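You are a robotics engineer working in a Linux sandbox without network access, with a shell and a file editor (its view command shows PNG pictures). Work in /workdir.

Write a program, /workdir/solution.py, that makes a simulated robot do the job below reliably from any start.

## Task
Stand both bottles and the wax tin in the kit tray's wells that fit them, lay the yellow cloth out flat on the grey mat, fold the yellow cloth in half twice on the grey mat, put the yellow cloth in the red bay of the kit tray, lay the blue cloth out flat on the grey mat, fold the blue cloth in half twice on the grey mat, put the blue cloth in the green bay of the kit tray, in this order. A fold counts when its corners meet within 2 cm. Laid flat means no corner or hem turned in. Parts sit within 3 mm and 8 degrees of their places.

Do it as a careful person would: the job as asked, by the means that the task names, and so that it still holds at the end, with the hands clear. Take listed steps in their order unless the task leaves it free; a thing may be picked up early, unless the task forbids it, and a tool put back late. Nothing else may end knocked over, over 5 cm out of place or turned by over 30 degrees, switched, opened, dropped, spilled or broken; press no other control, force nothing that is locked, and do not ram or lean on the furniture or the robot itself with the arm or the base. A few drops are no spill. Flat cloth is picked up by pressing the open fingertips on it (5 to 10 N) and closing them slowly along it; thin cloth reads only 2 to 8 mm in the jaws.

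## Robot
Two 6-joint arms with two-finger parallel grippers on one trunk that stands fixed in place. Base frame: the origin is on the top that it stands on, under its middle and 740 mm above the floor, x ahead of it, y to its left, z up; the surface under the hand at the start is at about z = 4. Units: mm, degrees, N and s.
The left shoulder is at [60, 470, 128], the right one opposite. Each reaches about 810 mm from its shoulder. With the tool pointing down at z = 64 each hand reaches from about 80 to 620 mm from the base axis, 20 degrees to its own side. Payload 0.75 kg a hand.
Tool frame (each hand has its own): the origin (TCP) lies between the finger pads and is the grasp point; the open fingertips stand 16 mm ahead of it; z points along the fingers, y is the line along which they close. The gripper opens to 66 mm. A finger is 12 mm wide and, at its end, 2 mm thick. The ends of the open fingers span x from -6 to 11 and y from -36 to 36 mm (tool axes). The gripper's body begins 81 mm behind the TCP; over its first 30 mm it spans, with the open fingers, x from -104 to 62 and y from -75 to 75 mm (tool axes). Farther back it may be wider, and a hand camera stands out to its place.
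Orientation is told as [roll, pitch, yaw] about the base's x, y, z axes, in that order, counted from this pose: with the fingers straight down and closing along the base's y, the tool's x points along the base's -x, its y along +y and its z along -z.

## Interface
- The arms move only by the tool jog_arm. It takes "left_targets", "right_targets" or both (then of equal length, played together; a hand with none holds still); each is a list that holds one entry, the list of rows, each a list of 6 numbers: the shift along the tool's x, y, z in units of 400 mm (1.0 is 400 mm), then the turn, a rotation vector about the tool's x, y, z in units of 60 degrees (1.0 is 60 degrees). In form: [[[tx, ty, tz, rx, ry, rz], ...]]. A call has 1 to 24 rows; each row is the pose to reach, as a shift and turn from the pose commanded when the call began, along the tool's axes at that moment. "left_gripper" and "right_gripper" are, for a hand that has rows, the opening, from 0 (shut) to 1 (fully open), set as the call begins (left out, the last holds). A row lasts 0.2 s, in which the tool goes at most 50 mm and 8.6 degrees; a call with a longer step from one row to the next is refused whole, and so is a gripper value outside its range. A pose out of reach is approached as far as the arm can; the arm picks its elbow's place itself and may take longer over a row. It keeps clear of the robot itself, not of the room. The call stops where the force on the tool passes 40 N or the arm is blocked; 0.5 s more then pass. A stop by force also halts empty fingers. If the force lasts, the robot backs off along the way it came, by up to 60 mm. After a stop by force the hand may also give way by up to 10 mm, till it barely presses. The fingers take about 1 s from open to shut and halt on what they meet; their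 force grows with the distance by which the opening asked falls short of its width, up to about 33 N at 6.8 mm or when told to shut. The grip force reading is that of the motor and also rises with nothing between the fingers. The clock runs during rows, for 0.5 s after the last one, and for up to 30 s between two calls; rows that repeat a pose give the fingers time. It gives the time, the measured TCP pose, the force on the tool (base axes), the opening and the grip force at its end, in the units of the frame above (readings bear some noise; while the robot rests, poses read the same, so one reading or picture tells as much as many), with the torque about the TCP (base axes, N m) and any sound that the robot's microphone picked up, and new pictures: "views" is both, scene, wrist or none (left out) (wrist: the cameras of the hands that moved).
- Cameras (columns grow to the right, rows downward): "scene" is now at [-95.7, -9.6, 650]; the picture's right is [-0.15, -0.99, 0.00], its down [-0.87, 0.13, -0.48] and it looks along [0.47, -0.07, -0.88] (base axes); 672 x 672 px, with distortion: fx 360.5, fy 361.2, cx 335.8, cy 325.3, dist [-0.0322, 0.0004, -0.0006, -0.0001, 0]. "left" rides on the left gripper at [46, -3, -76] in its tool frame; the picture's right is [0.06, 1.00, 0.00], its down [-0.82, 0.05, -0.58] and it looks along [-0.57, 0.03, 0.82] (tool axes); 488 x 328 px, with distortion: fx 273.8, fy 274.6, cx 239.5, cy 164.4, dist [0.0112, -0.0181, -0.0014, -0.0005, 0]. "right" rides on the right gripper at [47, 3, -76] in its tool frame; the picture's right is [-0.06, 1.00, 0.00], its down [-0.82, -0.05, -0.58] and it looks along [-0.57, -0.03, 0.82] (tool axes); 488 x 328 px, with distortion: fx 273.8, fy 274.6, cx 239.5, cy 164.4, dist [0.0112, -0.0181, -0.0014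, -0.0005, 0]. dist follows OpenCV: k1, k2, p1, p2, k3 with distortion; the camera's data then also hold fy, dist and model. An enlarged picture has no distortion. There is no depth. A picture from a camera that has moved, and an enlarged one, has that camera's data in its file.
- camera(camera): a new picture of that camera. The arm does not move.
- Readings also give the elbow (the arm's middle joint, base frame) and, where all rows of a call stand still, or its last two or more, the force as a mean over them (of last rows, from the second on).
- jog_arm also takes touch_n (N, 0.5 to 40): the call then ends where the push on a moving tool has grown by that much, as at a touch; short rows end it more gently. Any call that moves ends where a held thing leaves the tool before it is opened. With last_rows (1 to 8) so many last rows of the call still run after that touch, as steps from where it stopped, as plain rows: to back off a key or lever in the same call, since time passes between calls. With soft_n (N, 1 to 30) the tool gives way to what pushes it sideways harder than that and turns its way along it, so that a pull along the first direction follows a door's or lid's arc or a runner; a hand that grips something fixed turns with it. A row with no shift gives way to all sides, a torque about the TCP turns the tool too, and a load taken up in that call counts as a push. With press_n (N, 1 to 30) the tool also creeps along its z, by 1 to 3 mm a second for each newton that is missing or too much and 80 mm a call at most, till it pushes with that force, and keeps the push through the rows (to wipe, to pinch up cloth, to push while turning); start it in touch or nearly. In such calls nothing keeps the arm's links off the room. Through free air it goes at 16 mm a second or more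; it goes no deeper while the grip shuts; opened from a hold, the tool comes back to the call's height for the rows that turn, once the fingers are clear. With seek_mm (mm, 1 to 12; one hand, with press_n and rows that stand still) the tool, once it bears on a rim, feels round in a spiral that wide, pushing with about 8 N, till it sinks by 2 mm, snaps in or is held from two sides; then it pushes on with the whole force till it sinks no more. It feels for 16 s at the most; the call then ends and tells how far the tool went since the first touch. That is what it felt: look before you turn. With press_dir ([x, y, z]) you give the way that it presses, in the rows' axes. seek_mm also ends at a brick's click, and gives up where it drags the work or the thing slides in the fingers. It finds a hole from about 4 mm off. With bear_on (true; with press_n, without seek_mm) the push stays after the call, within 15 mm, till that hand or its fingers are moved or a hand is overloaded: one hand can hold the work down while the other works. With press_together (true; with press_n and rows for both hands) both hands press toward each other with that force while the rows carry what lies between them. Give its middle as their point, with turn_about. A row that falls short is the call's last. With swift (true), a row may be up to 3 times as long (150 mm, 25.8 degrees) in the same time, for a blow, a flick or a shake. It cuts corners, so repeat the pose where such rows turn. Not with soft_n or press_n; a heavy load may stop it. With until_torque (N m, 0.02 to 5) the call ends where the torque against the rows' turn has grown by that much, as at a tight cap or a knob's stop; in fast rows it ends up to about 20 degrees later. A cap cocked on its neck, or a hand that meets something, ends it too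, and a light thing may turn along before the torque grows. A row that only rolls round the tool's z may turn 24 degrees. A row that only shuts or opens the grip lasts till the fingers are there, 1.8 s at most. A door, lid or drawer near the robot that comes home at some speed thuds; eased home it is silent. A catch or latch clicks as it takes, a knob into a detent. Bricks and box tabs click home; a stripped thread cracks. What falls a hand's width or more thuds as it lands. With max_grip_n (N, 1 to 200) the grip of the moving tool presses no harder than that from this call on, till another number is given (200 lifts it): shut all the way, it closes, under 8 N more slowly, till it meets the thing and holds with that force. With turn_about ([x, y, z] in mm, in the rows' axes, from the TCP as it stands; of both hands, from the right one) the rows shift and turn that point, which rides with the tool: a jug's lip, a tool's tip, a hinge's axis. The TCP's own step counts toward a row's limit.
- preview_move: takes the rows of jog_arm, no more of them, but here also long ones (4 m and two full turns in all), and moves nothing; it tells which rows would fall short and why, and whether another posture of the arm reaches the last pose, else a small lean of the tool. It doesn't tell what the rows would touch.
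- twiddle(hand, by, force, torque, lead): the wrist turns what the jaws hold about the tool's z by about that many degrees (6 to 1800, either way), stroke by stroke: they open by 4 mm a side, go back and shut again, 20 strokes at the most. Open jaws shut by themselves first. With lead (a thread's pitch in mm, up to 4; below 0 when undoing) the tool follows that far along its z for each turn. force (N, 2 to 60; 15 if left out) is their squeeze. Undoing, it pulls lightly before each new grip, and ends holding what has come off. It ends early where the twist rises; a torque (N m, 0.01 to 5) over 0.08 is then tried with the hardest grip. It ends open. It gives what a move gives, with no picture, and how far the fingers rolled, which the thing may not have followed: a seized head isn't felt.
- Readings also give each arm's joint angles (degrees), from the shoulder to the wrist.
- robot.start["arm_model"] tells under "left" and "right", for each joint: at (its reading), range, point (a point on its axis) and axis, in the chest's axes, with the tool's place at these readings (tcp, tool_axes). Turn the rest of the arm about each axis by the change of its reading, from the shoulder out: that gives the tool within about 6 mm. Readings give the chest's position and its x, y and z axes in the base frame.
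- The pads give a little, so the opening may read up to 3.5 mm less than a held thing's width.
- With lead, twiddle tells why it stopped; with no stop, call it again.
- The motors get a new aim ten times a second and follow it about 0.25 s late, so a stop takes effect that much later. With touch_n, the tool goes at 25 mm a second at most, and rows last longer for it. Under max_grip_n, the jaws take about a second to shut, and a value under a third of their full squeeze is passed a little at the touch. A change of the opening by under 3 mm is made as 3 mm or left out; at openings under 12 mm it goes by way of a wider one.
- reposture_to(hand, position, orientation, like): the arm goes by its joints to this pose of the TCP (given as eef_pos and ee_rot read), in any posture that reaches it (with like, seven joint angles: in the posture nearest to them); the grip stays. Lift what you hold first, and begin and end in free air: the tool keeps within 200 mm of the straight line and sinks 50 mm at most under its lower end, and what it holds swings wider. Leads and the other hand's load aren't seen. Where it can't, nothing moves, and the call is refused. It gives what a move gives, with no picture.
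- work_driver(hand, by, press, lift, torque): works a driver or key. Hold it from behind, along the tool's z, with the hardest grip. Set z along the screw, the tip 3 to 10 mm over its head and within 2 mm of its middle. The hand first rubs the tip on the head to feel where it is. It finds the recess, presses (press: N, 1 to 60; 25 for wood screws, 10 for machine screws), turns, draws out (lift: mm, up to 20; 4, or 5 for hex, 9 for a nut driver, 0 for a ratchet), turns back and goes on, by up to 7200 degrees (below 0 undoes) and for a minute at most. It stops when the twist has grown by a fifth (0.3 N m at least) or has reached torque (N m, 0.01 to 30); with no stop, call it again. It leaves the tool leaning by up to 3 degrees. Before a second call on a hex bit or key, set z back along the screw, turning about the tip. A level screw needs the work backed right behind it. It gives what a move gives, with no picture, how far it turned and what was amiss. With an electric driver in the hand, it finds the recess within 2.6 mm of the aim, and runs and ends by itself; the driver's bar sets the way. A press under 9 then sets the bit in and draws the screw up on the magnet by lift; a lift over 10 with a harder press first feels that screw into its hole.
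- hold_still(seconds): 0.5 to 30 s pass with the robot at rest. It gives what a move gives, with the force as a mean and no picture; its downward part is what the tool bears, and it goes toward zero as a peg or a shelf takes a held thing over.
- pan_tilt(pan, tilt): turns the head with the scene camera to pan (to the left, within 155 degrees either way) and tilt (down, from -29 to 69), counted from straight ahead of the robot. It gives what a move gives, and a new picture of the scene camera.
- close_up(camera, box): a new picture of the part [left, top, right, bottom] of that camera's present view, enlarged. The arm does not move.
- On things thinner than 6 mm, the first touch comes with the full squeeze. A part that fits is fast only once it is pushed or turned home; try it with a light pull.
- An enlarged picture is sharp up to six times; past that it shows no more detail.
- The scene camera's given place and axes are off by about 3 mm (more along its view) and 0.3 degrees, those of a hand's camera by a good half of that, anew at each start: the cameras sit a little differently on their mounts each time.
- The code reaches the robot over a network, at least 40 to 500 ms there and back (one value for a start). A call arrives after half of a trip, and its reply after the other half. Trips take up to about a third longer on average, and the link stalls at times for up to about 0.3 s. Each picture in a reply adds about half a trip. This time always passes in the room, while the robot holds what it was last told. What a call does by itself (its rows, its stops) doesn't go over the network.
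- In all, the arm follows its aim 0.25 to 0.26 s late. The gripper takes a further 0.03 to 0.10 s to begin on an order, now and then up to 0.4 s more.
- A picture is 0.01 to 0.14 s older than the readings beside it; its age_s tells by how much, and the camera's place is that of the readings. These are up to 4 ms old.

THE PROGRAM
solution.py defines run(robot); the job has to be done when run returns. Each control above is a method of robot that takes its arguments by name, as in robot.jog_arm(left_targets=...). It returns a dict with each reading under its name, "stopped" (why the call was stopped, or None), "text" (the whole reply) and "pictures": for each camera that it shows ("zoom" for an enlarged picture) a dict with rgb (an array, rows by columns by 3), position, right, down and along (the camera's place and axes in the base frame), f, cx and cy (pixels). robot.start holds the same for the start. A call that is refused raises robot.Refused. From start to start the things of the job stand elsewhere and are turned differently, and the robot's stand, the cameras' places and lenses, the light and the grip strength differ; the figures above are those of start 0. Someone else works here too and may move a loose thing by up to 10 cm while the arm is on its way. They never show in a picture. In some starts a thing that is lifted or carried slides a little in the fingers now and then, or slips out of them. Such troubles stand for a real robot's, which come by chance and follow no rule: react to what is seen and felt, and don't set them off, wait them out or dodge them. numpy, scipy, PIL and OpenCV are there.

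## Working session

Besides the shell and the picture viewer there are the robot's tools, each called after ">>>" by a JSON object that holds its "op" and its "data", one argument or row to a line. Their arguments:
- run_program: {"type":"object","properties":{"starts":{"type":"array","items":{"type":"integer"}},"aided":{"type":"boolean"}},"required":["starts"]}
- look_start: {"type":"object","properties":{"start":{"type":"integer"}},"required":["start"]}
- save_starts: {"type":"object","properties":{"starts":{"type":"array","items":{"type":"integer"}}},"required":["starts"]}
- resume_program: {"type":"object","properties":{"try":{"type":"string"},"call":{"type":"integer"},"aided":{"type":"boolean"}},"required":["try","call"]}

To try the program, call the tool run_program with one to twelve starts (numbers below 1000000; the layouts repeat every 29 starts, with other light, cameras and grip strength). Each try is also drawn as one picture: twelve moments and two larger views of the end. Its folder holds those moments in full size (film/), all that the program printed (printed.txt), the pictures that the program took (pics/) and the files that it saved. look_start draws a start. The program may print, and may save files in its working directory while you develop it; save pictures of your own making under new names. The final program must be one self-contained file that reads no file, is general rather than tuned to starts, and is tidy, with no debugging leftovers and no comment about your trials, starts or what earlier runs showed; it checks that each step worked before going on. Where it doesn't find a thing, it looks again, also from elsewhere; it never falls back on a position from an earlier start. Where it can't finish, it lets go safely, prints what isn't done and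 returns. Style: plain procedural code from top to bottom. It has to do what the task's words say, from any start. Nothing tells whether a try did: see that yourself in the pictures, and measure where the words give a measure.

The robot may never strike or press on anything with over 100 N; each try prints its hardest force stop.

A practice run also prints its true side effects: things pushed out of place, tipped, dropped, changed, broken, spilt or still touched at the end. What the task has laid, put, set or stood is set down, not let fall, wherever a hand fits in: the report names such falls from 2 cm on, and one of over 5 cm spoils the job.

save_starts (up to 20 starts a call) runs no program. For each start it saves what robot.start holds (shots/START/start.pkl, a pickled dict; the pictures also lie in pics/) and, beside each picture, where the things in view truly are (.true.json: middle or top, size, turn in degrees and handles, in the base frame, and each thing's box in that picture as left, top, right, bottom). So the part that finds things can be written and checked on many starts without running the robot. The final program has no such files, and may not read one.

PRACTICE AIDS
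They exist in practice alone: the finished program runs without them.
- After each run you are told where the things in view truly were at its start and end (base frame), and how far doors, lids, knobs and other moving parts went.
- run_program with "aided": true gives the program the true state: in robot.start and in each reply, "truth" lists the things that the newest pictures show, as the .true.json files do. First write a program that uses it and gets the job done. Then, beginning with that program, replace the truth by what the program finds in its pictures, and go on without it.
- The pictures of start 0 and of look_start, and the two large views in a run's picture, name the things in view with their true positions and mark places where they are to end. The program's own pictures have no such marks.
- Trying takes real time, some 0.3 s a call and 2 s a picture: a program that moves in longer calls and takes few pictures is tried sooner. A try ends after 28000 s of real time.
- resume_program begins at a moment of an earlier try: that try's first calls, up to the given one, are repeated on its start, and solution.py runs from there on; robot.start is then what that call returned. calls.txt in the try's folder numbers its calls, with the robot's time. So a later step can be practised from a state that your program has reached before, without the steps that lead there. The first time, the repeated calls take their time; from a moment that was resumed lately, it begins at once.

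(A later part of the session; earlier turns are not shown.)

>>> {"op": "run_program", "data": {
  "starts": [8,9,10,11,12,13,14,15,16,17],
  "aided": true
}}

```text
start 8: the program ran to its end; ended at 324 s after 166 calls; force stops 0; side effects: none; picture: runs/013_start8/film.png
truly, at the start (base frame, mm): white polish bottle middle [208.0, -515.0, 55.0], turned -150.0 degrees; lemon oil bottle middle [462.0, -502.0, 43.0], turned -141.0 degrees; wax tin middle [396.0, -630.0, 17.0], turned 77.0 degrees; yellow cloth middle [284.0, 319.0, 15.0], its own corners [[275.0, 334.0, 1.0], [227.0, 229.0, 1.0], [318.0, 206.0, 1.0], [369.0, 426.0, 5.0]], 43% lying open; grey mat top [395.0, -10.0, 4.0], turned -90.0 degrees; red bay of the kit tray top [316.0, -297.0, 5.0], turned -90.0 degrees; blue cloth middle [571.0, 243.0, 14.0], its own corners [[478.0, 259.0, 1.0], [556.0, 231.0, 1.0], [678.0, 226.0, 1.0], [621.0, 344.0, 1.0]], 31% lying open; green bay of the kit tray top [493.0, -297.0, 5.0], turned -90.0 degrees; kit tray middle [405.0, -330.0, 12.0], turned -90.0 degrees
truly, at the end (base frame, mm): white polish bottle middle [208.0, -515.0, 55.0], turned -150.0 degrees; lemon oil bottle middle [462.0, -502.0, 43.0], turned -141.0 degrees; wax tin middle [396.0, -630.0, 17.0], turned 77.0 degrees; yellow cloth middle [374.0, -10.0, 6.0], its own corners [[483.0, -138.0, 17.0], [479.0, 91.0, 5.0], [254.0, 123.0, 8.0], [250.0, -120.0, 9.0]], 97% lying open; grey mat top [395.0, -10.0, 4.0], turned -90.0 degrees; red bay of the kit tray top [316.0, -297.0, 5.0], turned -90.0 degrees; blue cloth middle [571.0, 243.0, 14.0], its own corners [[478.0, 259.0, 1.0], [556.0, 231.0, 1.0], [678.0, 226.0, 1.0], [621.0, 344.0, 1.0]], 31% lying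 open; green bay of the kit tray top [493.0, -297.0, 5.0], turned -90.0 degrees; kit tray middle [405.0, -330.0, 12.0], turned -90.0 degrees

start 9: the program ran to its end; ended at 215 s after 113 calls; force stops 0; side effects: none; picture: runs/013_start9/film.png
truly, at the start (base frame, mm): white polish bottle middle [350.0, -628.0, 55.0], turned 91.0 degrees; lemon oil bottle middle [600.0, -546.0, 43.0], turned -76.0 degrees; wax tin middle [421.0, -558.0, 17.0], turned -155.0 degrees; yellow cloth middle [252.0, 242.0, 14.0], its own corners [[230.0, 255.0, 1.0], [182.0, 176.0, 1.0], [240.0, 119.0, 5.0], [378.0, 304.0, 4.0]], 46% lying open; grey mat top [395.0, -10.0, 4.0], turned -90.0 degrees; red bay of the kit tray top [316.0, -297.0, 5.0], turned -90.0 degrees; blue cloth middle [501.0, 276.0, 13.0], its own corners [[417.0, 321.0, 1.0], [476.0, 266.0, 1.0], [604.0, 231.0, 1.0], [532.0, 268.0, 13.0]], 27% lying open; green bay of the kit tray top [493.0, -297.0, 5.0], turned -90.0 degrees
truly, at the end (base frame, mm): white polish bottle middle [350.0, -628.0, 55.0], turned 91.0 degrees; lemon oil bottle middle [600.0, -546.0, 43.0], turned -76.0 degrees; wax tin middle [421.0, -558.0, 17.0], turned -155.0 degrees; yellow cloth middle [387.0, 124.0, 9.0], its own corners [[498.0, 143.0, 20.0], [514.0, 53.0, 5.0], [395.0, 196.0, 1.0], [318.0, 121.0, 5.0]], 41% lying open; grey mat top [395.0, -10.0, 4.0], turned -90.0 degrees; red bay of the kit tray top [316.0, -297.0, 5.0], turned -90.0 degrees; blue cloth middle [375.0, 22.0, 9.0], its own corners [[235.0, -90.0, 5.0], [264.0, 154.0, 24.0], [500.0, 137.0, 9.0], [481.0, -101.0, 12.0]], 94% lying open; green bay of the kit tray top [493.0, -297.0, 5.0], turned -90.0 degrees; kit tray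 middle [405.0, -330.0, 12.0], turned -90.0 degrees

start 10: the program ran to its end; ended at 303 s after 172 calls; force stops 0; side effects: none; picture: runs/013_start10/film.png
truly, at the start (base frame, mm): white polish bottle middle [352.0, -521.0, 55.0], turned 57.0 degrees; lemon oil bottle middle [366.0, -592.0, 43.0], turned 113.0 degrees; wax tin middle [572.0, -540.0, 17.0], turned -10.0 degrees; yellow cloth middle [265.0, 297.0, 19.0], its own corners [[269.0, 308.0, 1.0], [197.0, 236.0, 1.0], [241.0, 198.0, 1.0], [374.0, 306.0, 3.0]], 33% lying open; grey mat top [395.0, -10.0, 4.0], turned -90.0 degrees; red bay of the kit tray top [316.0, -297.0, 5.0], turned -90.0 degrees; blue cloth middle [519.0, 340.0, 16.0], its own corners [[428.0, 351.0, 1.0], [500.0, 332.0, 1.0], [613.0, 303.0, 1.0], [548.0, 346.0, 26.0]], 25% lying open; green bay of the kit tray top [493.0, -297.0, 5.0], turned -90.0 degrees; kit tray middle [405.0, -330.0, 12.0], turned -90.0 degrees
truly, at the end (base frame, mm): white polish bottle middle [352.0, -521.0, 55.0], turned 57.0 degrees; lemon oil bottle middle [366.0, -592.0, 43.0], turned 113.0 degrees; wax tin middle [572.0, -540.0, 17.0], turned -10.0 degrees; yellow cloth middle [266.0, -13.0, 6.0], its own corners [[192.0, -124.0, 12.0], [221.0, 118.0, 19.0], [215.0, 112.0, 1.0], [214.0, -135.0, 12.0]], 50% lying open; grey mat top [395.0, -10.0, 4.0], turned -90.0 degrees; red bay of the kit tray top [316.0, -297.0, 5.0], turned -90.0 degrees; blue cloth middle [519.0, 340.0, 16.0], its own corners [[428.0, 351.0, 1.0], [500.0, 332.0, 1.0], [613.0, 303.0, 1.0], [548.0, 346.0, 26.0]], 25% lying open; green bay of the kit tray top [493.0, -297.0, 5.0], turned -90.0 degrees; kit tray middle [405.0, -330.0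, 12.0], turned -90.0 degrees

start 11: the program ran to its end; ended at 296 s after 172 calls; force stops 0; side effects: none; picture: runs/013_start11/film.png
truly, at the start (base frame, mm): white polish bottle middle [486.0, -515.0, 55.0], turned 177.0 degrees; lemon oil bottle middle [530.0, -587.0, 43.0], turned -125.0 degrees; wax tin middle [355.0, -547.0, 17.0], turned -103.0 degrees; yellow cloth middle [278.0, 325.0, 15.0], its own corners [[269.0, 328.0, 1.0], [242.0, 234.0, 1.0], [299.0, 216.0, 1.0], [360.0, 433.0, 6.0]], 41% lying open; grey mat top [395.0, -10.0, 4.0], turned -90.0 degrees; red bay of the kit tray top [316.0, -297.0, 5.0], turned -90.0 degrees; blue cloth middle [565.0, 263.0, 14.0], its own corners [[470.0, 273.0, 1.0], [545.0, 260.0, 1.0], [678.0, 267.0, 1.0], [615.0, 357.0, 1.0]], 30% lying open; green bay of the kit tray top [493.0, -297.0, 5.0], turned -90.0 degrees; kit tray middle [405.0, -330.0, 12.0], turned -90.0 degrees
truly, at the end (base frame, mm): white polish bottle middle [486.0, -515.0, 55.0], turned 177.0 degrees; lemon oil bottle middle [530.0, -587.0, 43.0], turned -125.0 degrees; wax tin middle [355.0, -547.0, 17.0], turned -103.0 degrees; yellow cloth middle [278.0, 325.0, 15.0], its own corners [[269.0, 328.0, 1.0], [242.0, 234.0, 1.0], [299.0, 216.0, 1.0], [360.0, 433.0, 6.0]], 41% lying open; grey mat top [395.0, -10.0, 4.0], turned -90.0 degrees; red bay of the kit tray top [316.0, -297.0, 5.0], turned -90.0 degrees; blue cloth middle [289.0, 8.0, 6.0], its own corners [[233.0, 130.0, 5.0], [274.0, -98.0, 5.0], [226.0, -115.0, 3.0], [222.0, 127.0, 18.0]], 53% lying open; green bay of the kit tray top [493.0, -297.0, 5.0], turned -90.0 degrees; kit tray middle [405.0, -330.0, 12.0], turned -90.0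 degrees

start 12: the program ran to its end; ended at 410 s after 210 calls; force stops 0; side effects: none; picture: runs/013_start12/film.png
truly, at the start (base frame, mm): white polish bottle middle [405.0, -539.0, 55.0], turned -21.0 degrees; lemon oil bottle middle [279.0, -538.0, 43.0], turned 147.0 degrees; wax tin middle [188.0, -621.0, 17.0], turned 179.0 degrees; yellow cloth middle [280.0, 316.0, 14.0], its own corners [[263.0, 318.0, 1.0], [214.0, 227.0, 1.0], [335.0, 208.0, 1.0], [362.0, 419.0, 6.0]], 42% lying open; grey mat top [395.0, -10.0, 4.0], turned -90.0 degrees; red bay of the kit tray top [316.0, -297.0, 5.0], turned -90.0 degrees; blue cloth middle [510.0, 235.0, 15.0], its own corners [[419.0, 253.0, 1.0], [499.0, 224.0, 1.0], [618.0, 220.0, 1.0], [534.0, 346.0, 1.0]], 33% lying open; green bay of the kit tray top [493.0, -297.0, 5.0], turned -90.0 degrees; kit tray middle [405.0, -330.0, 12.0], turned -90.0 degrees
truly, at the end (base frame, mm): white polish bottle middle [405.0, -539.0, 55.0], turned -21.0 degrees; lemon oil bottle middle [279.0, -538.0, 43.0], turned 147.0 degrees; wax tin middle [188.0, -621.0, 17.0], turned 179.0 degrees; yellow cloth middle [254.0, -6.0, 6.0], its own corners [[217.0, 127.0, 2.0], [205.0, 117.0, 1.0], [178.0, -120.0, 4.0], [188.0, -123.0, 1.0]], 51% lying open; grey mat top [395.0, -10.0, 4.0], turned -90.0 degrees; red bay of the kit tray top [316.0, -297.0, 5.0], turned -90.0 degrees; blue cloth middle [509.0, 235.0, 14.0], its own corners [[411.0, 238.0, 1.0], [499.0, 224.0, 1.0], [618.0, 220.0, 1.0], [534.0, 346.0, 1.0]], 33% lying open; green bay of the kit tray top [493.0, -297.0, 5.0], turned -90.0 degrees; kit tray middle [405.0, -330.0, 12.0], turned -90.0 degrees

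start 13: the program ran to its end; ended at 267 s after 142 calls; force stops 0; side effects: none; picture: runs/013_start13/film.png
truly, at the start (base frame, mm): white polish bottle middle [220.0, -589.0, 55.0], turned -39.0 degrees; lemon oil bottle middle [290.0, -532.0, 43.0], turned -8.0 degrees; wax tin middle [329.0, -600.0, 17.0], turned 152.0 degrees; yellow cloth middle [273.0, 299.0, 15.0], its own corners [[258.0, 315.0, 1.0], [217.0, 215.0, 1.0], [292.0, 184.0, 11.0], [368.0, 399.0, 5.0]], 44% lying open; grey mat top [395.0, -10.0, 4.0], turned -90.0 degrees; red bay of the kit tray top [316.0, -297.0, 5.0], turned -90.0 degrees; blue cloth middle [520.0, 306.0, 16.0], its own corners [[442.0, 343.0, 2.0], [501.0, 289.0, 1.0], [606.0, 250.0, 1.0], [504.0, 292.0, 40.0]], 23% lying open; green bay of the kit tray top [493.0, -297.0, 5.0], turned -90.0 degrees; kit tray middle [405.0, -330.0, 12.0], turned -90.0 degrees
truly, at the end (base frame, mm): white polish bottle middle [220.0, -589.0, 55.0], turned -39.0 degrees; lemon oil bottle middle [290.0, -532.0, 43.0], turned -8.0 degrees; wax tin middle [329.0, -600.0, 17.0], turned 152.0 degrees; yellow cloth middle [347.0, 165.0, 10.0], its own corners [[322.0, 202.0, 8.0], [248.0, 123.0, 5.0], [498.0, 98.0, 5.0], [324.0, 130.0, 6.0]], 39% lying open; grey mat top [395.0, -10.0, 4.0], turned -90.0 degrees; red bay of the kit tray top [316.0, -297.0, 5.0], turned -90.0 degrees; blue cloth middle [337.0, 9.0, 6.0], its own corners [[455.0, -120.0, 5.0], [206.0, -103.0, 11.0], [224.0, 138.0, 7.0], [464.0, 127.0, 6.0]], 97% lying open; green bay of the kit tray top [493.0, -297.0, 5.0], turned -90.0 degrees; kit tray middle [405.0, -330.0, 12.0], turned -90.0 degrees

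start 14: the program ran to its end; ended at 345 s after 180 calls; force stops 0; side effects: none; picture: runs/013_start14/film.png
truly, at the start (base frame, mm): white polish bottle middle [304.0, -510.0, 55.0], turned -163.0 degrees; lemon oil bottle middle [645.0, -479.0, 43.0], turned -46.0 degrees; wax tin middle [391.0, -517.0, 17.0], turned 105.0 degrees; yellow cloth middle [293.0, 279.0, 17.0], its own corners [[267.0, 314.0, 3.0], [214.0, 245.0, 11.0], [300.0, 170.0, 29.0], [387.0, 344.0, 6.0]], 34% lying open; grey mat top [395.0, -10.0, 4.0], turned -90.0 degrees; red bay of the kit tray top [316.0, -297.0, 5.0], turned -90.0 degrees; blue cloth middle [546.0, 258.0, 14.0], its own corners [[462.0, 303.0, 1.0], [519.0, 263.0, 1.0], [629.0, 185.0, 2.0], [550.0, 251.0, 18.0]], 30% lying open; green bay of the kit tray top [493.0, -297.0, 5.0], turned -90.0 degrees
truly, at the end (base frame, mm): white polish bottle middle [304.0, -510.0, 55.0], turned -163.0 degrees; lemon oil bottle middle [645.0, -479.0, 43.0], turned -46.0 degrees; wax tin middle [391.0, -517.0, 17.0], turned 105.0 degrees; yellow cloth middle [338.0, -10.0, 8.0], its own corners [[295.0, -140.0, 5.0], [270.0, -123.0, 13.0], [280.0, 117.0, 15.0], [288.0, 107.0, 5.0]], 51% lying open; grey mat top [395.0, -10.0, 4.0], turned -90.0 degrees; red bay of the kit tray top [316.0, -297.0, 5.0], turned -90.0 degrees; blue cloth middle [546.0, 258.0, 14.0], its own corners [[462.0, 303.0, 1.0], [519.0, 263.0, 1.0], [629.0, 185.0, 2.0], [550.0, 251.0, 18.0]], 30% lying open; green bay of the kit tray top [493.0, -297.0, 5.0], turned -90.0 degrees; kit tray middle [405.0, -330.0, 12.0], turned -90.0 degrees

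start 15: the program ran to its end; ended at 246 s after 132 calls; force stops 0; side effects: none; picture: runs/013_start15/film.png
truly, at the start (base frame, mm): white polish bottle middle [236.0, -507.0, 55.0], turned -173.0 degrees; lemon oil bottle middle [401.0, -556.0, 43.0], turned -155.0 degrees; wax tin middle [533.0, -612.0, 17.0], turned 37.0 degrees; yellow cloth middle [288.0, 262.0, 16.0], its own corners [[279.0, 277.0, 1.0], [233.0, 183.0, 2.0], [297.0, 148.0, 6.0], [399.0, 329.0, 6.0]], 38% lying open; grey mat top [395.0, -10.0, 4.0], turned -90.0 degrees; red bay of the kit tray top [316.0, -297.0, 5.0], turned -90.0 degrees; blue cloth middle [534.0, 257.0, 16.0], its own corners [[443.0, 283.0, 9.0], [519.0, 241.0, 1.0], [612.0, 205.0, 1.0], [583.0, 367.0, 1.0]], 32% lying open; green bay of the kit tray top [493.0, -297.0, 5.0], turned -90.0 degrees; kit tray middle [405.0, -330.0, 12.0], turned -90.0 degrees
truly, at the end (base frame, mm): white polish bottle middle [236.0, -507.0, 55.0], turned -173.0 degrees; lemon oil bottle middle [401.0, -556.0, 43.0], turned -155.0 degrees; yellow cloth middle [291.0, 264.0, 16.0], its own corners [[279.0, 276.0, 1.0], [230.0, 183.0, 2.0], [335.0, 157.0, 1.0], [399.0, 329.0, 6.0]], 38% lying open; grey mat top [395.0, -10.0, 4.0], turned -90.0 degrees; red bay of the kit tray top [316.0, -297.0, 5.0], turned -90.0 degrees; blue cloth middle [369.0, -35.0, 5.0], its own corners [[250.0, -166.0, 13.0], [490.0, -147.0, 5.0], [489.0, 98.0, 8.0], [246.0, 70.0, 5.0]], 99% lying open; green bay of the kit tray top [493.0, -297.0, 5.0], turned -90.0 degrees; kit tray middle [405.0, -330.0, 12.0], turned -90.0 degrees

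start 16: the program ran to its end; ended at 129 s after 70 calls; force stops 0; side effects: none; picture: runs/013_start16/film.png
truly, at the start (base frame, mm): white polish bottle middle [330.0, -574.0, 55.0], turned -25.0 degrees; lemon oil bottle middle [612.0, -540.0, 43.0], turned 111.0 degrees; wax tin middle [439.0, -522.0, 17.0], turned 77.0 degrees; yellow cloth middle [260.0, 235.0, 15.0], its own corners [[265.0, 234.0, 1.0], [210.0, 145.0, 19.0], [293.0, 134.0, 5.0], [335.0, 342.0, 4.0]], 41% lying open; grey mat top [395.0, -10.0, 4.0], turned -90.0 degrees; red bay of the kit tray top [316.0, -297.0, 5.0], turned -90.0 degrees; blue cloth middle [528.0, 283.0, 15.0], its own corners [[436.0, 294.0, 1.0], [515.0, 271.0, 1.0], [635.0, 257.0, 2.0], [547.0, 393.0, 1.0]], 33% lying open; green bay of the kit tray top [493.0, -297.0, 5.0], turned -90.0 degrees
truly, at the end (base frame, mm): white polish bottle middle [330.0, -574.0, 55.0], turned -25.0 degrees; lemon oil bottle middle [612.0, -540.0, 43.0], turned 111.0 degrees; wax tin middle [439.0, -522.0, 17.0], turned 77.0 degrees; yellow cloth middle [379.0, -11.0, 5.0], its own corners [[248.0, 114.0, 9.0], [262.0, -138.0, 6.0], [509.0, -137.0, 5.0], [479.0, 96.0, 5.0]], 95% lying open; grey mat top [395.0, -10.0, 4.0], turned -90.0 degrees; red bay of the kit tray top [316.0, -297.0, 5.0], turned -90.0 degrees; blue cloth middle [528.0, 283.0, 15.0], its own corners [[436.0, 294.0, 1.0], [515.0, 271.0, 1.0], [635.0, 257.0, 2.0], [547.0, 393.0, 1.0]], 33% lying open; green bay of the kit tray top [493.0, -297.0, 5.0], turned -90.0 degrees; kit tray middle [405.0, -330.0, 12.0], turned -90.0 degrees

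start 17: the program ran to its end; ended at 350 s after 169 calls; force stops 0; side effects: none; picture: runs/013_start17/film.png
truly, at the start (base frame, mm): white polish bottle middle [212.0, -498.0, 55.0], turned 177.0 degrees; lemon oil bottle middle [401.0, -567.0, 43.0], turned 147.0 degrees; wax tin middle [512.0, -588.0, 17.0], turned -54.0 degrees; yellow cloth middle [265.0, 265.0, 17.0], its own corners [[260.0, 268.0, 6.0], [202.0, 200.0, 8.0], [380.0, 186.0, 1.0], [310.0, 384.0, 3.0]], 44% lying open; grey mat top [395.0, -10.0, 4.0], turned -90.0 degrees; red bay of the kit tray top [317.0, -297.0, 5.0], turned -90.0 degrees; blue cloth middle [559.0, 259.0, 14.0], its own corners [[470.0, 262.0, 1.0], [539.0, 251.0, 1.0], [660.0, 229.0, 1.0], [599.0, 368.0, 1.0]], 31% lying open; green bay of the kit tray top [494.0, -297.0, 5.0], turned -90.0 degrees; kit tray middle [405.0, -330.0, 12.0], turned -90.0 degrees
truly, at the end (base frame, mm): white polish bottle middle [212.0, -498.0, 55.0], turned 177.0 degrees; lemon oil bottle middle [401.0, -567.0, 43.0], turned 147.0 degrees; wax tin middle [512.0, -588.0, 17.0], turned -54.0 degrees; yellow cloth middle [300.0, 177.0, 7.0], its own corners [[129.0, 162.0, 10.0], [288.0, 169.0, 1.0], [480.0, 152.0, 23.0], [355.0, 205.0, 1.0]], 45% lying open; grey mat top [395.0, -10.0, 4.0], turned -90.0 degrees; red bay of the kit tray top [317.0, -297.0, 5.0], turned -90.0 degrees; blue cloth middle [380.0, 28.0, 6.0], its own corners [[494.0, -85.0, 17.0], [259.0, -96.0, 13.0], [254.0, 139.0, 24.0], [490.0, 151.0, 5.0]], 93% lying open; green bay of the kit tray top [494.0, -297.0, 5.0], turned -90.0 degrees; kit tray middle [405.0, -330.0, 12.0], turned -90.0 degrees
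```

```bash
cd /workdir; cat > dev/g.sh <<'E'
#!/bin/bash
# g.sh run pattern
for r in $(ls -d /workdir/runs/$1_* | sort -V); do echo "== ${r##*_}"; grep -E "$2" $r/log.txt | sed 's/^ *//; s/\. / /g; s/\.\]/]/g; s/  */ /g; s/\[ /[/g' | cut -c1-${3:-170}; done
E
chmod +x dev/g.sh; dev/g.sh 013 "IRON|TRIAL|STOP|Error"; for s in 8 9 13 15 16 17; do grep -E "fold_across>pinch>press" runs/013_start$s/log.txt | tail -1 | sed 's/  */ /g' | cut -c60-260; done
```

```text
== start8
IRON kind 1 corner 0 2 z 10.0 7.0 miss 6 5 off 6 5 moved [50 33 36 34] rag 8
IRON kind 1 corner 1 3 z 7.0 1.0 miss 12 17 off 13 17 moved [46 53 43 41] rag 9
IRON kind 1 corner 2 0 z 20.0 18.0 miss 2 2 off 7 7 moved [37 34 39 33] rag 10
IRON kind 1 corner 3 1 z 5.0 5.0 miss 14 17 off 17 33 moved [35 33 34 38] rag 9
== start9
IRON kind 1 corner 0 1 z 21.0 14.0 miss 6 5 off 1 8 moved [52 42 41 30] rag 13
IRON kind 1 corner 2 3 z 13.0 13.0 miss 10 11 off 14 14 moved [27 30 30 10] rag 6
== start10
IRON kind 2 corner 0 2 z 5.0 5.0 miss 16 3 off 19 3 moved [28 24 22 19] rag 3
IRON kind 2 corner 1 3 z 13.0 9.0 miss 6 2 off 4 1 moved [20 20 15 17] rag 3
IRON kind 2 corner 2 0 z 10.0 8.0 miss 1 2 off 1 1 moved [7 4 8 6] rag 2
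TRIAL roll 20 force 5 edge 0 [(0.9, [2, 46]), (0.9, [40, 45])]
TRIAL roll 6 force 5 edge 1 [(1.6, [2, 53]), (1.8, [45, 45])]
TRIAL roll 12 force 5 edge 0 [(1.2, [1, 50]), (1.6, [34, 39])]
TRIAL roll 0 force 10 edge 1 [(1.6, [1, 42]), (2.1, [39, 40])]
== start11
IRON kind 2 corner 0 0 z 11.0 6.0 miss 7 2 off 11 4 moved [20 12 17 19] rag 8
IRON kind 2 corner 1 1 z 5.0 6.0 miss 21 37 off 33 51 moved [5 9 2 0] rag 27
IRON kind 2 corner 2 2 z 16.0 14.0 miss 1 1 off 6 6 moved [0 2 5 0] rag 28
TRIAL roll 20 force 5 edge 0 [(0.0, [5, 13]), (0.0, [6, 7])]
TRIAL roll 6 force 5 edge 1 [(0.7, [7, 50]), (0.7, [5, 23])]
TRIAL roll 12 force 5 edge 0 [(1.4, [8, 57]), (0.0, [5, 5])]
TRIAL roll 0 force 10 edge 1 [(1.4, [7, 42]), (1.4, [5, 26])]
== start12
IRON kind 0 corner 0 0 z 5.0 4.0 miss 13 10 off 15 12 moved [50 48 49 47] rag 18
IRON kind 0 corner 1 3 z 6.0 2.0 miss 23 21 off 22 22 moved [51 55 56 50] rag 13
IRON kind 0 corner 3 1 z 15.0 15.0 miss 9 8 off 18 18 moved [42 39 35 42] rag 11
TRIAL roll 0 force 10 edge 1 [(1.6, [15, 37]), (1.4, [1, 51])]
TRIAL roll 20 force 5 edge 1 [(1.8, [31, 37]), (1.6, [1, 44])]
TRIAL roll 0 force 5 edge 0 [(1.4, [5, 32]), (1.4, [1, 30])]
TRIAL roll 12 force 5 edge 1 [(1.7, [30, 39]), (1.4, [1, 32])]
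== start13
IRON kind 0 corner 0 2 z 7.0 8.0 miss 10 9 off 10 11 moved [49 49 45 40] rag 10
IRON kind 0 corner 1 1 z 11.0 8.0 miss 4 6 off 7 6 moved [45 57 54 32] rag 3
IRON kind 0 corner 3 3 z 5.0 5.0 miss 13 15 off 9 12 moved [33 38 33 41] rag 3
== start14
IRON kind 1 corner 2 1 z 5.0 5.0 miss 14 15 off 16 20 moved [37 39 36 33] rag 5
IRON kind 1 corner 3 2 z 5.0 5.0 miss 14 8 off 13 8 moved [16 13 11 17] rag 5
TRIAL roll 12 force 5 edge 1 [(1.9, [38, 38]), (1.0, [13, 16])]
TRIAL roll 6 force 5 edge 0 [(1.7, [10, 45]), (0.0, [5, 12])]
TRIAL roll 20 force 5 edge 0 [(1.5, [10, 36]), (0.0, [6, 12])]
#172 layer_trial>move t=333.7 w=5 |l n4 [311.9 108.9 41.9 -1.3 -1.5 -4.4] F[1.3, -2.8, 0.0] g1.5/20.9 |r n4 [302.6 -136.5 42.4 -1.4 -1.1 4.7] F[0.7, 1.2, -0.4] g0.0/15.9 
TRIAL roll 6 force 5 edge 1 [(1.5, [9, 25]), (0.0, [5, 13])]
== start15
IRON kind 1 corner 0 3 z 5.0 5.0 miss 16 17 off 17 25 moved [51 39 48 41] rag 4
IRON kind 1 corner 1 0 z 14.0 7.0 miss 4 3 off 1 3 moved [42 48 31 37] rag 6
IRON kind 1 corner 2 1 z 5.0 4.0 miss 7 5 off 5 5 moved [38 38 40 32] rag 3
IRON kind 1 corner 3 2 z 12.0 11.0 miss 1 2 off 4 4 moved [32 32 34 35] rag 4
== start16
IRON kind 2 corner 3 3 z 11.0 5.0 miss 15 32 off 18 31 moved [0 0 0 1] rag 23
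== start17
IRON kind 2 corner 0 2 z 8.0 10.0 miss 9 8 off 9 8 moved [35 23 22 23] rag 6
IRON kind 2 corner 1 1 z 15.0 12.0 miss 16 8 off 14 6 moved [1 4 1 0] rag 9
IRON kind 2 corner 2 0 z 21.0 21.0 miss 5 6 off 11 14 moved [0 1 2 0] rag 9
IRON kind 2 corner 3 3 z 14.0 5.0 miss 4 9 off 9 13 moved [14 14 20 34] rag 5
104.3 22.4 -47.9 -0.1 -0.5] F[-9.9, 6.9, 9.1] g0.0/25.0 |r n2 [ 475.5 -126.8 24.1 42.4 17.8 17.1] F[-9.1, -3.7, 8.8] g1.8/32.7
119.9 21.3 128.5 0.4 -0.7] F[-4.8, 2.3, 4.8] g0.0/25.5 |r n2 [ 475. -102.7 22.6 40.2 0.4 1.1] F[-0.6, 2.3, 7.1] g0.3/33.2
125.4 23.9 -48. 16.5 -18.2] F[-6.0, 2.1, 9.9] g0.9/25.6 |r n2 [ 450.9 -110.6 21.9 42.2 0. 0.2] F[-6.3, -3.7, 9.8] g0.0/20.4
96. 21.8 -42.2 1.2 -1.1] F[1.8, -2.5, 9.1] g0.0/25.8 |r n2 [ 480.3 -139.7 22.2 -131.9 -0.2 0.6] F[-5.7, -2.7, 7.6] g1.3/33.4
9.5 20.2 -44.2 0. -0. ] F[-0.4, 0.1, 6.7] g0.0/25.8 |r n2 [ 499.9 -123.1 24.5 46. 17.2 18.2] F[1.5, 3.5, 8.6] g0.0/26.2
142.6 23. -42.8 18.3 -17. ] F[-1.9, 0.0, 7.1] g1.1/33.1 |r n2 [486. -85.8 20.6 47.1 0.5 1.2] F[11.5, 11.5, 7.6] g0.0/25.9
```

```bash
cd /workdir; ls -la . src dev; wc -l src/*.py; cat src/p1_base.py
```

```text
.:
total 92
drwxr-xr-x  9 agent agent  4096 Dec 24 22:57 .
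drwxr-xr-x 22 root  root   4096 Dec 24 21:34 ..
drwxr-xr-x  2 agent agent  4096 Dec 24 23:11 dev
drwxr-xr-x  2 agent agent  4096 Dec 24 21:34 pics
drwxr-xr-x 50 agent agent  4096 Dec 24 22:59 runs
drwxr-xr-x 42 agent agent  4096 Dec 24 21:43 shots
-rw-r--r--  1 agent agent 56094 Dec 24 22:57 solution.py
drwxr-xr-x  2 agent agent  4096 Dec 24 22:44 src
drwxr-xr-x  3 agent agent  4096 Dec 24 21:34 start0
drwxr-xr-x  2 agent agent  4096 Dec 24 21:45 view

dev:
total 3644
drwxr-xr-x 2 agent agent    4096 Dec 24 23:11 .
drwxr-xr-x 9 agent agent    4096 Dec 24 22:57 ..
-rwxr-xr-x 1 agent agent     281 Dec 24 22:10 build.sh
-rw-r--r-- 1 agent agent 3583597 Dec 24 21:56 cal.pkl
-rw-r--r-- 1 agent agent     388 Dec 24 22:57 common.py
-rw-r--r-- 1 agent agent    1315 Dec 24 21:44 e1.py
-rw-r--r-- 1 agent agent    1040 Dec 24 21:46 e2.py
-rw-r--r-- 1 agent agent    1218 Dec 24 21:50 e3.py
-rw-r--r-- 1 agent agent    2495 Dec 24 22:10 e4.py
-rw-r--r-- 1 agent agent    3136 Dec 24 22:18 e5.py
-rw-r--r-- 1 agent agent     767 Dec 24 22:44 e6.py
-rw-r--r-- 1 agent agent    2974 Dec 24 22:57 e7.py
-rw-r--r-- 1 agent agent    4054 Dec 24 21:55 edge.py
-rw-r--r-- 1 agent agent     949 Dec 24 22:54 f.py
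-rwxr-xr-x 1 agent agent     213 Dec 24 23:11 g.sh
-rw-r--r-- 1 agent agent    1249 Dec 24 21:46 geo.py
-rw-r--r-- 1 agent agent    2699 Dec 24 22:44 harness.py
-rw-r--r-- 1 agent agent     887 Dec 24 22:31 keys.py
-rw-r--r-- 1 agent agent    1697 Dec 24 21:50 kin0.py
-rw-r--r-- 1 agent agent    3140 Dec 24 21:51 lib0.py
-rw-r--r-- 1 agent agent    1400 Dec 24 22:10 load.py
-rw-r--r-- 1 agent agent     404 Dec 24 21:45 m.py
-rw-r--r-- 1 agent agent     720 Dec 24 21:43 mont.py
-rw-r--r-- 1 agent agent     954 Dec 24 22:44 sh.py
-rw-r--r-- 1 agent agent     835 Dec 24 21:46 t1.py
-rw-r--r-- 1 agent agent     579 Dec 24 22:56 t10.py
-rw-r--r-- 1 agent agent     690 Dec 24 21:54 t2.py
-rw-r--r-- 1 agent agent    1380 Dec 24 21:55 t3.py
-rw-r--r-- 1 agent agent    2631 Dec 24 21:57 t4.py
-rw-r--r-- 1 agent agent    1455 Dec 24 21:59 t5.py
-rw-r--r-- 1 agent agent    1892 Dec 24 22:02 t6.py
-rw-r--r-- 1 agent agent     316 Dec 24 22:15 t7.py
-rw-r--r-- 1 agent agent     702 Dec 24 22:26 t8.py
-rw-r--r-- 1 agent agent    1167 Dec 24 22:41 t9.py
-rw-r--r-- 1 agent agent    1484 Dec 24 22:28 tips.py
-rw-r--r-- 1 agent agent     620 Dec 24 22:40 w.py
-rw-r--r-- 1 agent agent     773 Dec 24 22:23 z.py

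src:
total 68
drwxr-xr-x 2 agent agent  4096 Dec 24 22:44 .
drwxr-xr-x 9 agent agent  4096 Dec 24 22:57 ..
-rw-r--r-- 1 agent agent 10626 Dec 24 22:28 p1_base.py
-rw-r--r-- 1 agent agent 15723 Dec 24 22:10 p2_sight.py
-rw-r--r-- 1 agent agent  6168 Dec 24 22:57 p4_cloth.py
-rw-r--r-- 1 agent agent  5483 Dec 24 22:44 p5_hold.py
-rw-r--r-- 1 agent agent  8365 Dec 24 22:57 p6_spread.py
-rw-r--r-- 1 agent agent  2781 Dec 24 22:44 p7_fold.py
  278 src/p1_base.py
  317 src/p2_sight.py
  116 src/p4_cloth.py
  135 src/p5_hold.py
  165 src/p6_spread.py
   53 src/p7_fold.py
 1064 total
"""Stock the care kit: stand the bottles and the tin in their wells, then spread, fold and stow both cloths.

Lengths are in mm and angles in degrees. A hand's pose is [x, y, z, yaw, lean x, lean y]: the place of the
TCP, the heading that its camera faces, and the way that the fingers lean from straight down.
"""
import cv2
import numpy as np
from scipy.ndimage import gaussian_filter1d, minimum_filter1d
from scipy.optimize import least_squares
from scipy.spatial.transform import Rotation

HANDS = ("left", "right")
SIDE = {"left": 1.0, "right": -1.0}
FINGERS_DOWN = np.diag([-1.0, 1.0, -1.0])
REAL_JOINTS = [0, 1, 3, 4, 5, 6]
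FULL_GAP = 66.0
TIP = 16.0

state = {}


class GiveUp(Exception):
    """A step cannot be finished."""


# ---------------------------------------------------------------- geometry

def wrap(angle, period=360.0):
    return (angle + period / 2) % period - period / 2


def unit(vector):
    return np.asarray(vector, float) / max(np.linalg.norm(vector), 1e-9)


def heading(vector):
    return np.degrees(np.arctan2(vector[1], vector[0]))


def toward(angle):
    return np.array([np.cos(np.radians(angle)), np.sin(np.radians(angle))])


def distance(a, b):
    return np.linalg.norm(np.asarray(a, float)[:2] - np.asarray(b, float)[:2])


def turn_y(angle):
    c, s = toward(angle)
    return np.array([[c, 0, s], [0, 1, 0], [-s, 0, c]])


def turn_z(angle):
    c, s = toward(angle)
    return np.array([[c, -s, 0], [s, c, 0], [0, 0, 1]])


def turn_by(vector):
    return Rotation.from_rotvec(np.radians(vector)).as_matrix()


def pose(place, z, yaw=0.0, lean=(0.0, 0.0)):
    return np.array([place[0], place[1], z, yaw, lean[0], lean[1]], float)


def shifted(p, by):
    return p + np.r_[by, np.zeros(6 - len(by))]


def at_height(p, z):
    return np.r_[p[:2], z, p[3:]]


def axes_of(p):
    return turn_by([p[5], -p[4], 0]) @ turn_z(p[3]) @ FINGERS_DOWN


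# ---------------------------------------------------------------- kinematics

def arm_from_model(start, hand):
    """Link lengths of an arm. Its errors (joint zeros, seat, camera mount) are found by calibrate_hand."""
    model = start["arm_model"][hand]
    points = np.array(model["point"])
    upper = points[3] - points[1]
    return {"shoulder": points[1] + start["chest position"],
            "upper": np.linalg.norm(upper),
            "crook": heading([upper[2], upper[:2] @ toward(-SIDE[hand] * model["at"][0])]) - model["at"][1],
            "fore": np.linalg.norm(points[5] - points[3]),
            "hand": np.linalg.norm(np.array(model["tcp"]) - points[5]),
            "range": np.array(model["range"])[REAL_JOINTS],
            "errors": np.zeros(17)}


def forward(hand, q):
    """Place and axes of the tool that the joint angles q stand for."""
    arm, s = state["arm"][hand], -SIDE[hand]
    waist = turn_z(s * q[0])
    fore = waist @ turn_y(q[1] + q[2])
    axes = fore @ turn_z(s * q[3]) @ turn_y(q[4]) @ turn_z(s * q[5])
    elbow = arm["shoulder"] + arm["upper"] * (waist @ turn_y(q[1] + arm["crook"]))[:, 2]
    return elbow + arm["fore"] * fore[:, 2] + arm["hand"] * axes[:, 2], axes


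def inverse(hand, place, axes):
    """Joint angles (elbow up) for a tool pose, and by how much the wrist is within the arm's reach."""
    arm, s = state["arm"][hand], -SIDE[hand]
    wrist = place - arm["hand"] * axes[:, 2] - arm["shoulder"]
    a, b, far = arm["upper"], arm["fore"], np.linalg.norm(wrist)
    slope = np.degrees(np.arccos(wrist[2] / far))
    upper = slope - np.degrees(np.arccos(np.clip((a * a + far * far - b * b) / (2 * a * far), -1, 1)))
    fore = slope + np.degrees(np.arccos(np.clip((b * b + far * far - a * a) / (2 * b * far), -1, 1)))
    rest = (turn_z(heading(wrist)) @ turn_y(fore)).T @ axes
    q = [s * heading(wrist), upper - arm["crook"], fore - upper + arm["crook"], s * heading(rest[:, 2]),
         np.degrees(np.arccos(np.clip(rest[2, 2], -1, 1))), s * heading([-rest[2, 0], rest[2, 1]])]
    return np.array(q), a + b - far


def true_tool(hand, q, errors=None):
    """Where the tool truly is when the joints read q."""
    arm = state["arm"][hand]
    errors = arm["errors"] if errors is None else errors
    place, axes = forward(hand, q + errors[:6])
    seat = turn_by([errors[9], errors[10], 0])
    return arm["shoulder"] + errors[6:9] + seat @ (place - arm["shoulder"]), seat @ axes


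def joints_for(hand, p):
    """The joint readings at which the tool truly has the pose p, and the reach that is left."""
    arm = state["arm"][hand]
    errors = arm["errors"]
    seat = turn_by([errors[9], errors[10], 0])
    place = arm["shoulder"] + seat.T @ (p[:3] - arm["shoulder"] - errors[6:9])
    q, spare = inverse(hand, place, seat.T @ axes_of(p))
    return q - errors[:6], spare


def reachable(hand, p, spare=10.0):
    q, left_over = joints_for(hand, p)
    limits = state["arm"][hand]["range"]
    return bool(left_over > spare and q[4] > 14 and abs(q[3]) < 95
                and np.all(q > limits[:, 0] + 4) and np.all(q < limits[:, 1] - 4))


def outward(hand, place):
    """Heading from the hand's shoulder to a place."""
    return heading(np.asarray(place)[:2] - state["arm"][hand]["shoulder"][:2])


def read_tool(hand):
    reply = state["reply"]
    axes = Rotation.from_euler("xyz", reply[hand + "_ee_rot"], degrees=True).as_matrix() @ FINGERS_DOWN
    return np.array(reply[hand + "_eef_pos"], float), axes


def read_joints(hand):
    return inverse(hand, *read_tool(hand))[0]


def pose_at(hand, q):
    """The hand's true pose at the joint readings q."""
    place, axes = true_tool(hand, q)
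    lean = unit(axes[:2, 2]) * np.degrees(np.arccos(np.clip(-axes[2, 2], -1, 1)))
    upright = turn_by([-lean[1], lean[0], 0]) @ axes
    return facing(hand, np.r_[place, heading(-upright[:, 0]), lean])


def facing(hand, p):
    """The same pose, with its yaw counted the way round that the wrist can turn."""
    out = outward(hand, p)
    return np.r_[p[:3], out + wrap(p[3] - out), p[4:]]


def where(hand):
    return pose_at(hand, read_joints(hand))


def gap(hand):
    return state["reply"][hand + "_finger_gap"]


# ---------------------------------------------------------------- motion

def resync(hand):
    """Count the next rows from where the hand has got to."""
    state["command"][hand] = read_tool(hand)
    state["aim"][hand] = where(hand)


def follow(paths, gaps=None, **options):
    """Play one pose a row for each hand in paths. Returns why the robot stopped early, or None."""
    views = options.pop("views", None)
    count = len(next(iter(paths.values())))
    for first in range(0, count, 24):
        order, goals = dict(options), {}
        for hand, path in paths.items():
            place, axes = state["command"][hand]
            goals[hand] = [forward(hand, joints_for(hand, p)[0]) for p in path[first:first + 24]]
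            order[hand + "_targets"] = [[
                np.r_[axes.T @ (to - place) / 400, Rotation.from_matrix(axes.T @ turn).as_rotvec(degrees=True) / 60]
                .round(6).tolist() for to, turn in goals[hand]]]
            if gaps and hand in gaps:
                order[hand + "_gripper"] = float(np.clip(gaps[hand] / FULL_GAP, 0, 1))
        if views and first + 24 >= count:
            order["views"] = views
        state["reply"] = state["robot"].jog_arm(**order)
        for hand, path in paths.items():
            state["command"][hand] = goals[hand][-1]
            state["aim"][hand] = np.array(path[first:first + 24][-1], float)
            if state["reply"]["stopped"] or "press_n" in options or "soft_n" in options:
                resync(hand)
        if state["reply"]["stopped"]:
            return state["reply"]["stopped"]
    return None


def rows_between(a, b, pace):
    turn = Rotation.from_matrix(axes_of(a).T @ axes_of(b)).magnitude()
    turn = max(np.degrees(turn), np.hypot(b[3] - a[3], np.linalg.norm(b[4:] - a[4:])))
    return max(1, int(np.ceil(max(np.linalg.norm(b[:3] - a[:3]) / pace, turn / 6.5))))


def move(routes, pace=40.0, rest=0, gaps=None, **options):
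    """Take each hand along straight lines through its poses, pace mm a row; the hands keep in step."""
    routes = {hand: np.vstack([state["aim"][hand], route]) for hand, route in routes.items()}
    paths = {hand: [] for hand in routes}
    for leg in range(len(next(iter(routes.values()))) - 1):
        rows = max(rows_between(route[leg], route[leg + 1], pace) for route in routes.values())
        for hand, route in routes.items():
            paths[hand] += list(np.linspace(route[leg], route[leg + 1], rows + 1)[1:])
    return follow({hand: path + path[-1:] * rest for hand, path in paths.items()}, gaps, **options)


def stay(hands, rows, gaps=None, **options):
    return follow({hand: [state["aim"][hand]] * rows for hand in hands}, gaps, **options)


def travel(goals, gaps=None, **options):
    """Swing the hands to their goals through free air, joint by joint and never lower than the ends."""
    ends = {hand: (joints_for(hand, state["aim"][hand])[0], joints_for(hand, goal)[0]) for hand, goal in goals.items()}
    for rows in range(1, 100):
        paths = {hand: np.array([pose_at(hand, q) for q in np.linspace(*ends[hand], rows + 1)]) for hand in goals}
        for path in paths.values():
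            path[:, 2] = np.maximum(path[:, 2], np.linspace(path[0, 2], path[-1, 2], rows + 1))
        if all(rows_between(a, b, 42) == 1 for path in paths.values() for a, b in zip(path, path[1:])):
            break
    return follow({hand: list(path[1:]) for hand, path in paths.items()}, gaps, **options)


def rest_pose(hand):
    place = state["arm"][hand]["shoulder"][:2] + [180, -30 * SIDE[hand]]
    return pose(place, 270, outward(hand, place))


def park(*hands):
    """Bring the hands out of the scene camera's way."""
    away = [hand for hand in hands if np.abs(state["aim"][hand] - rest_pose(hand)).max() > 5]
    if away:
        travel({hand: rest_pose(hand) for hand in away})


def wake(robot):
    start = robot.start
    state.clear()
    state.update(robot=robot, reply=start, command={}, aim={}, arm={hand: arm_from_model(start, hand) for hand in HANDS})
    state["mount"] = {hand: hand_view(hand, start["pictures"][hand])["mount"] for hand in HANDS}
    for hand in HANDS:
        resync(hand)


def settle(goals, within=1.5, tries=2):
    """Correct the hands until their readings agree with the goals."""
    for _ in range(tries):
        off = {hand: goal for hand, goal in goals.items() if np.linalg.norm((goal - where(hand))[:3]) > within}
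        if not off:
            return
        for hand in off:
            resync(hand)
        move(off)
```

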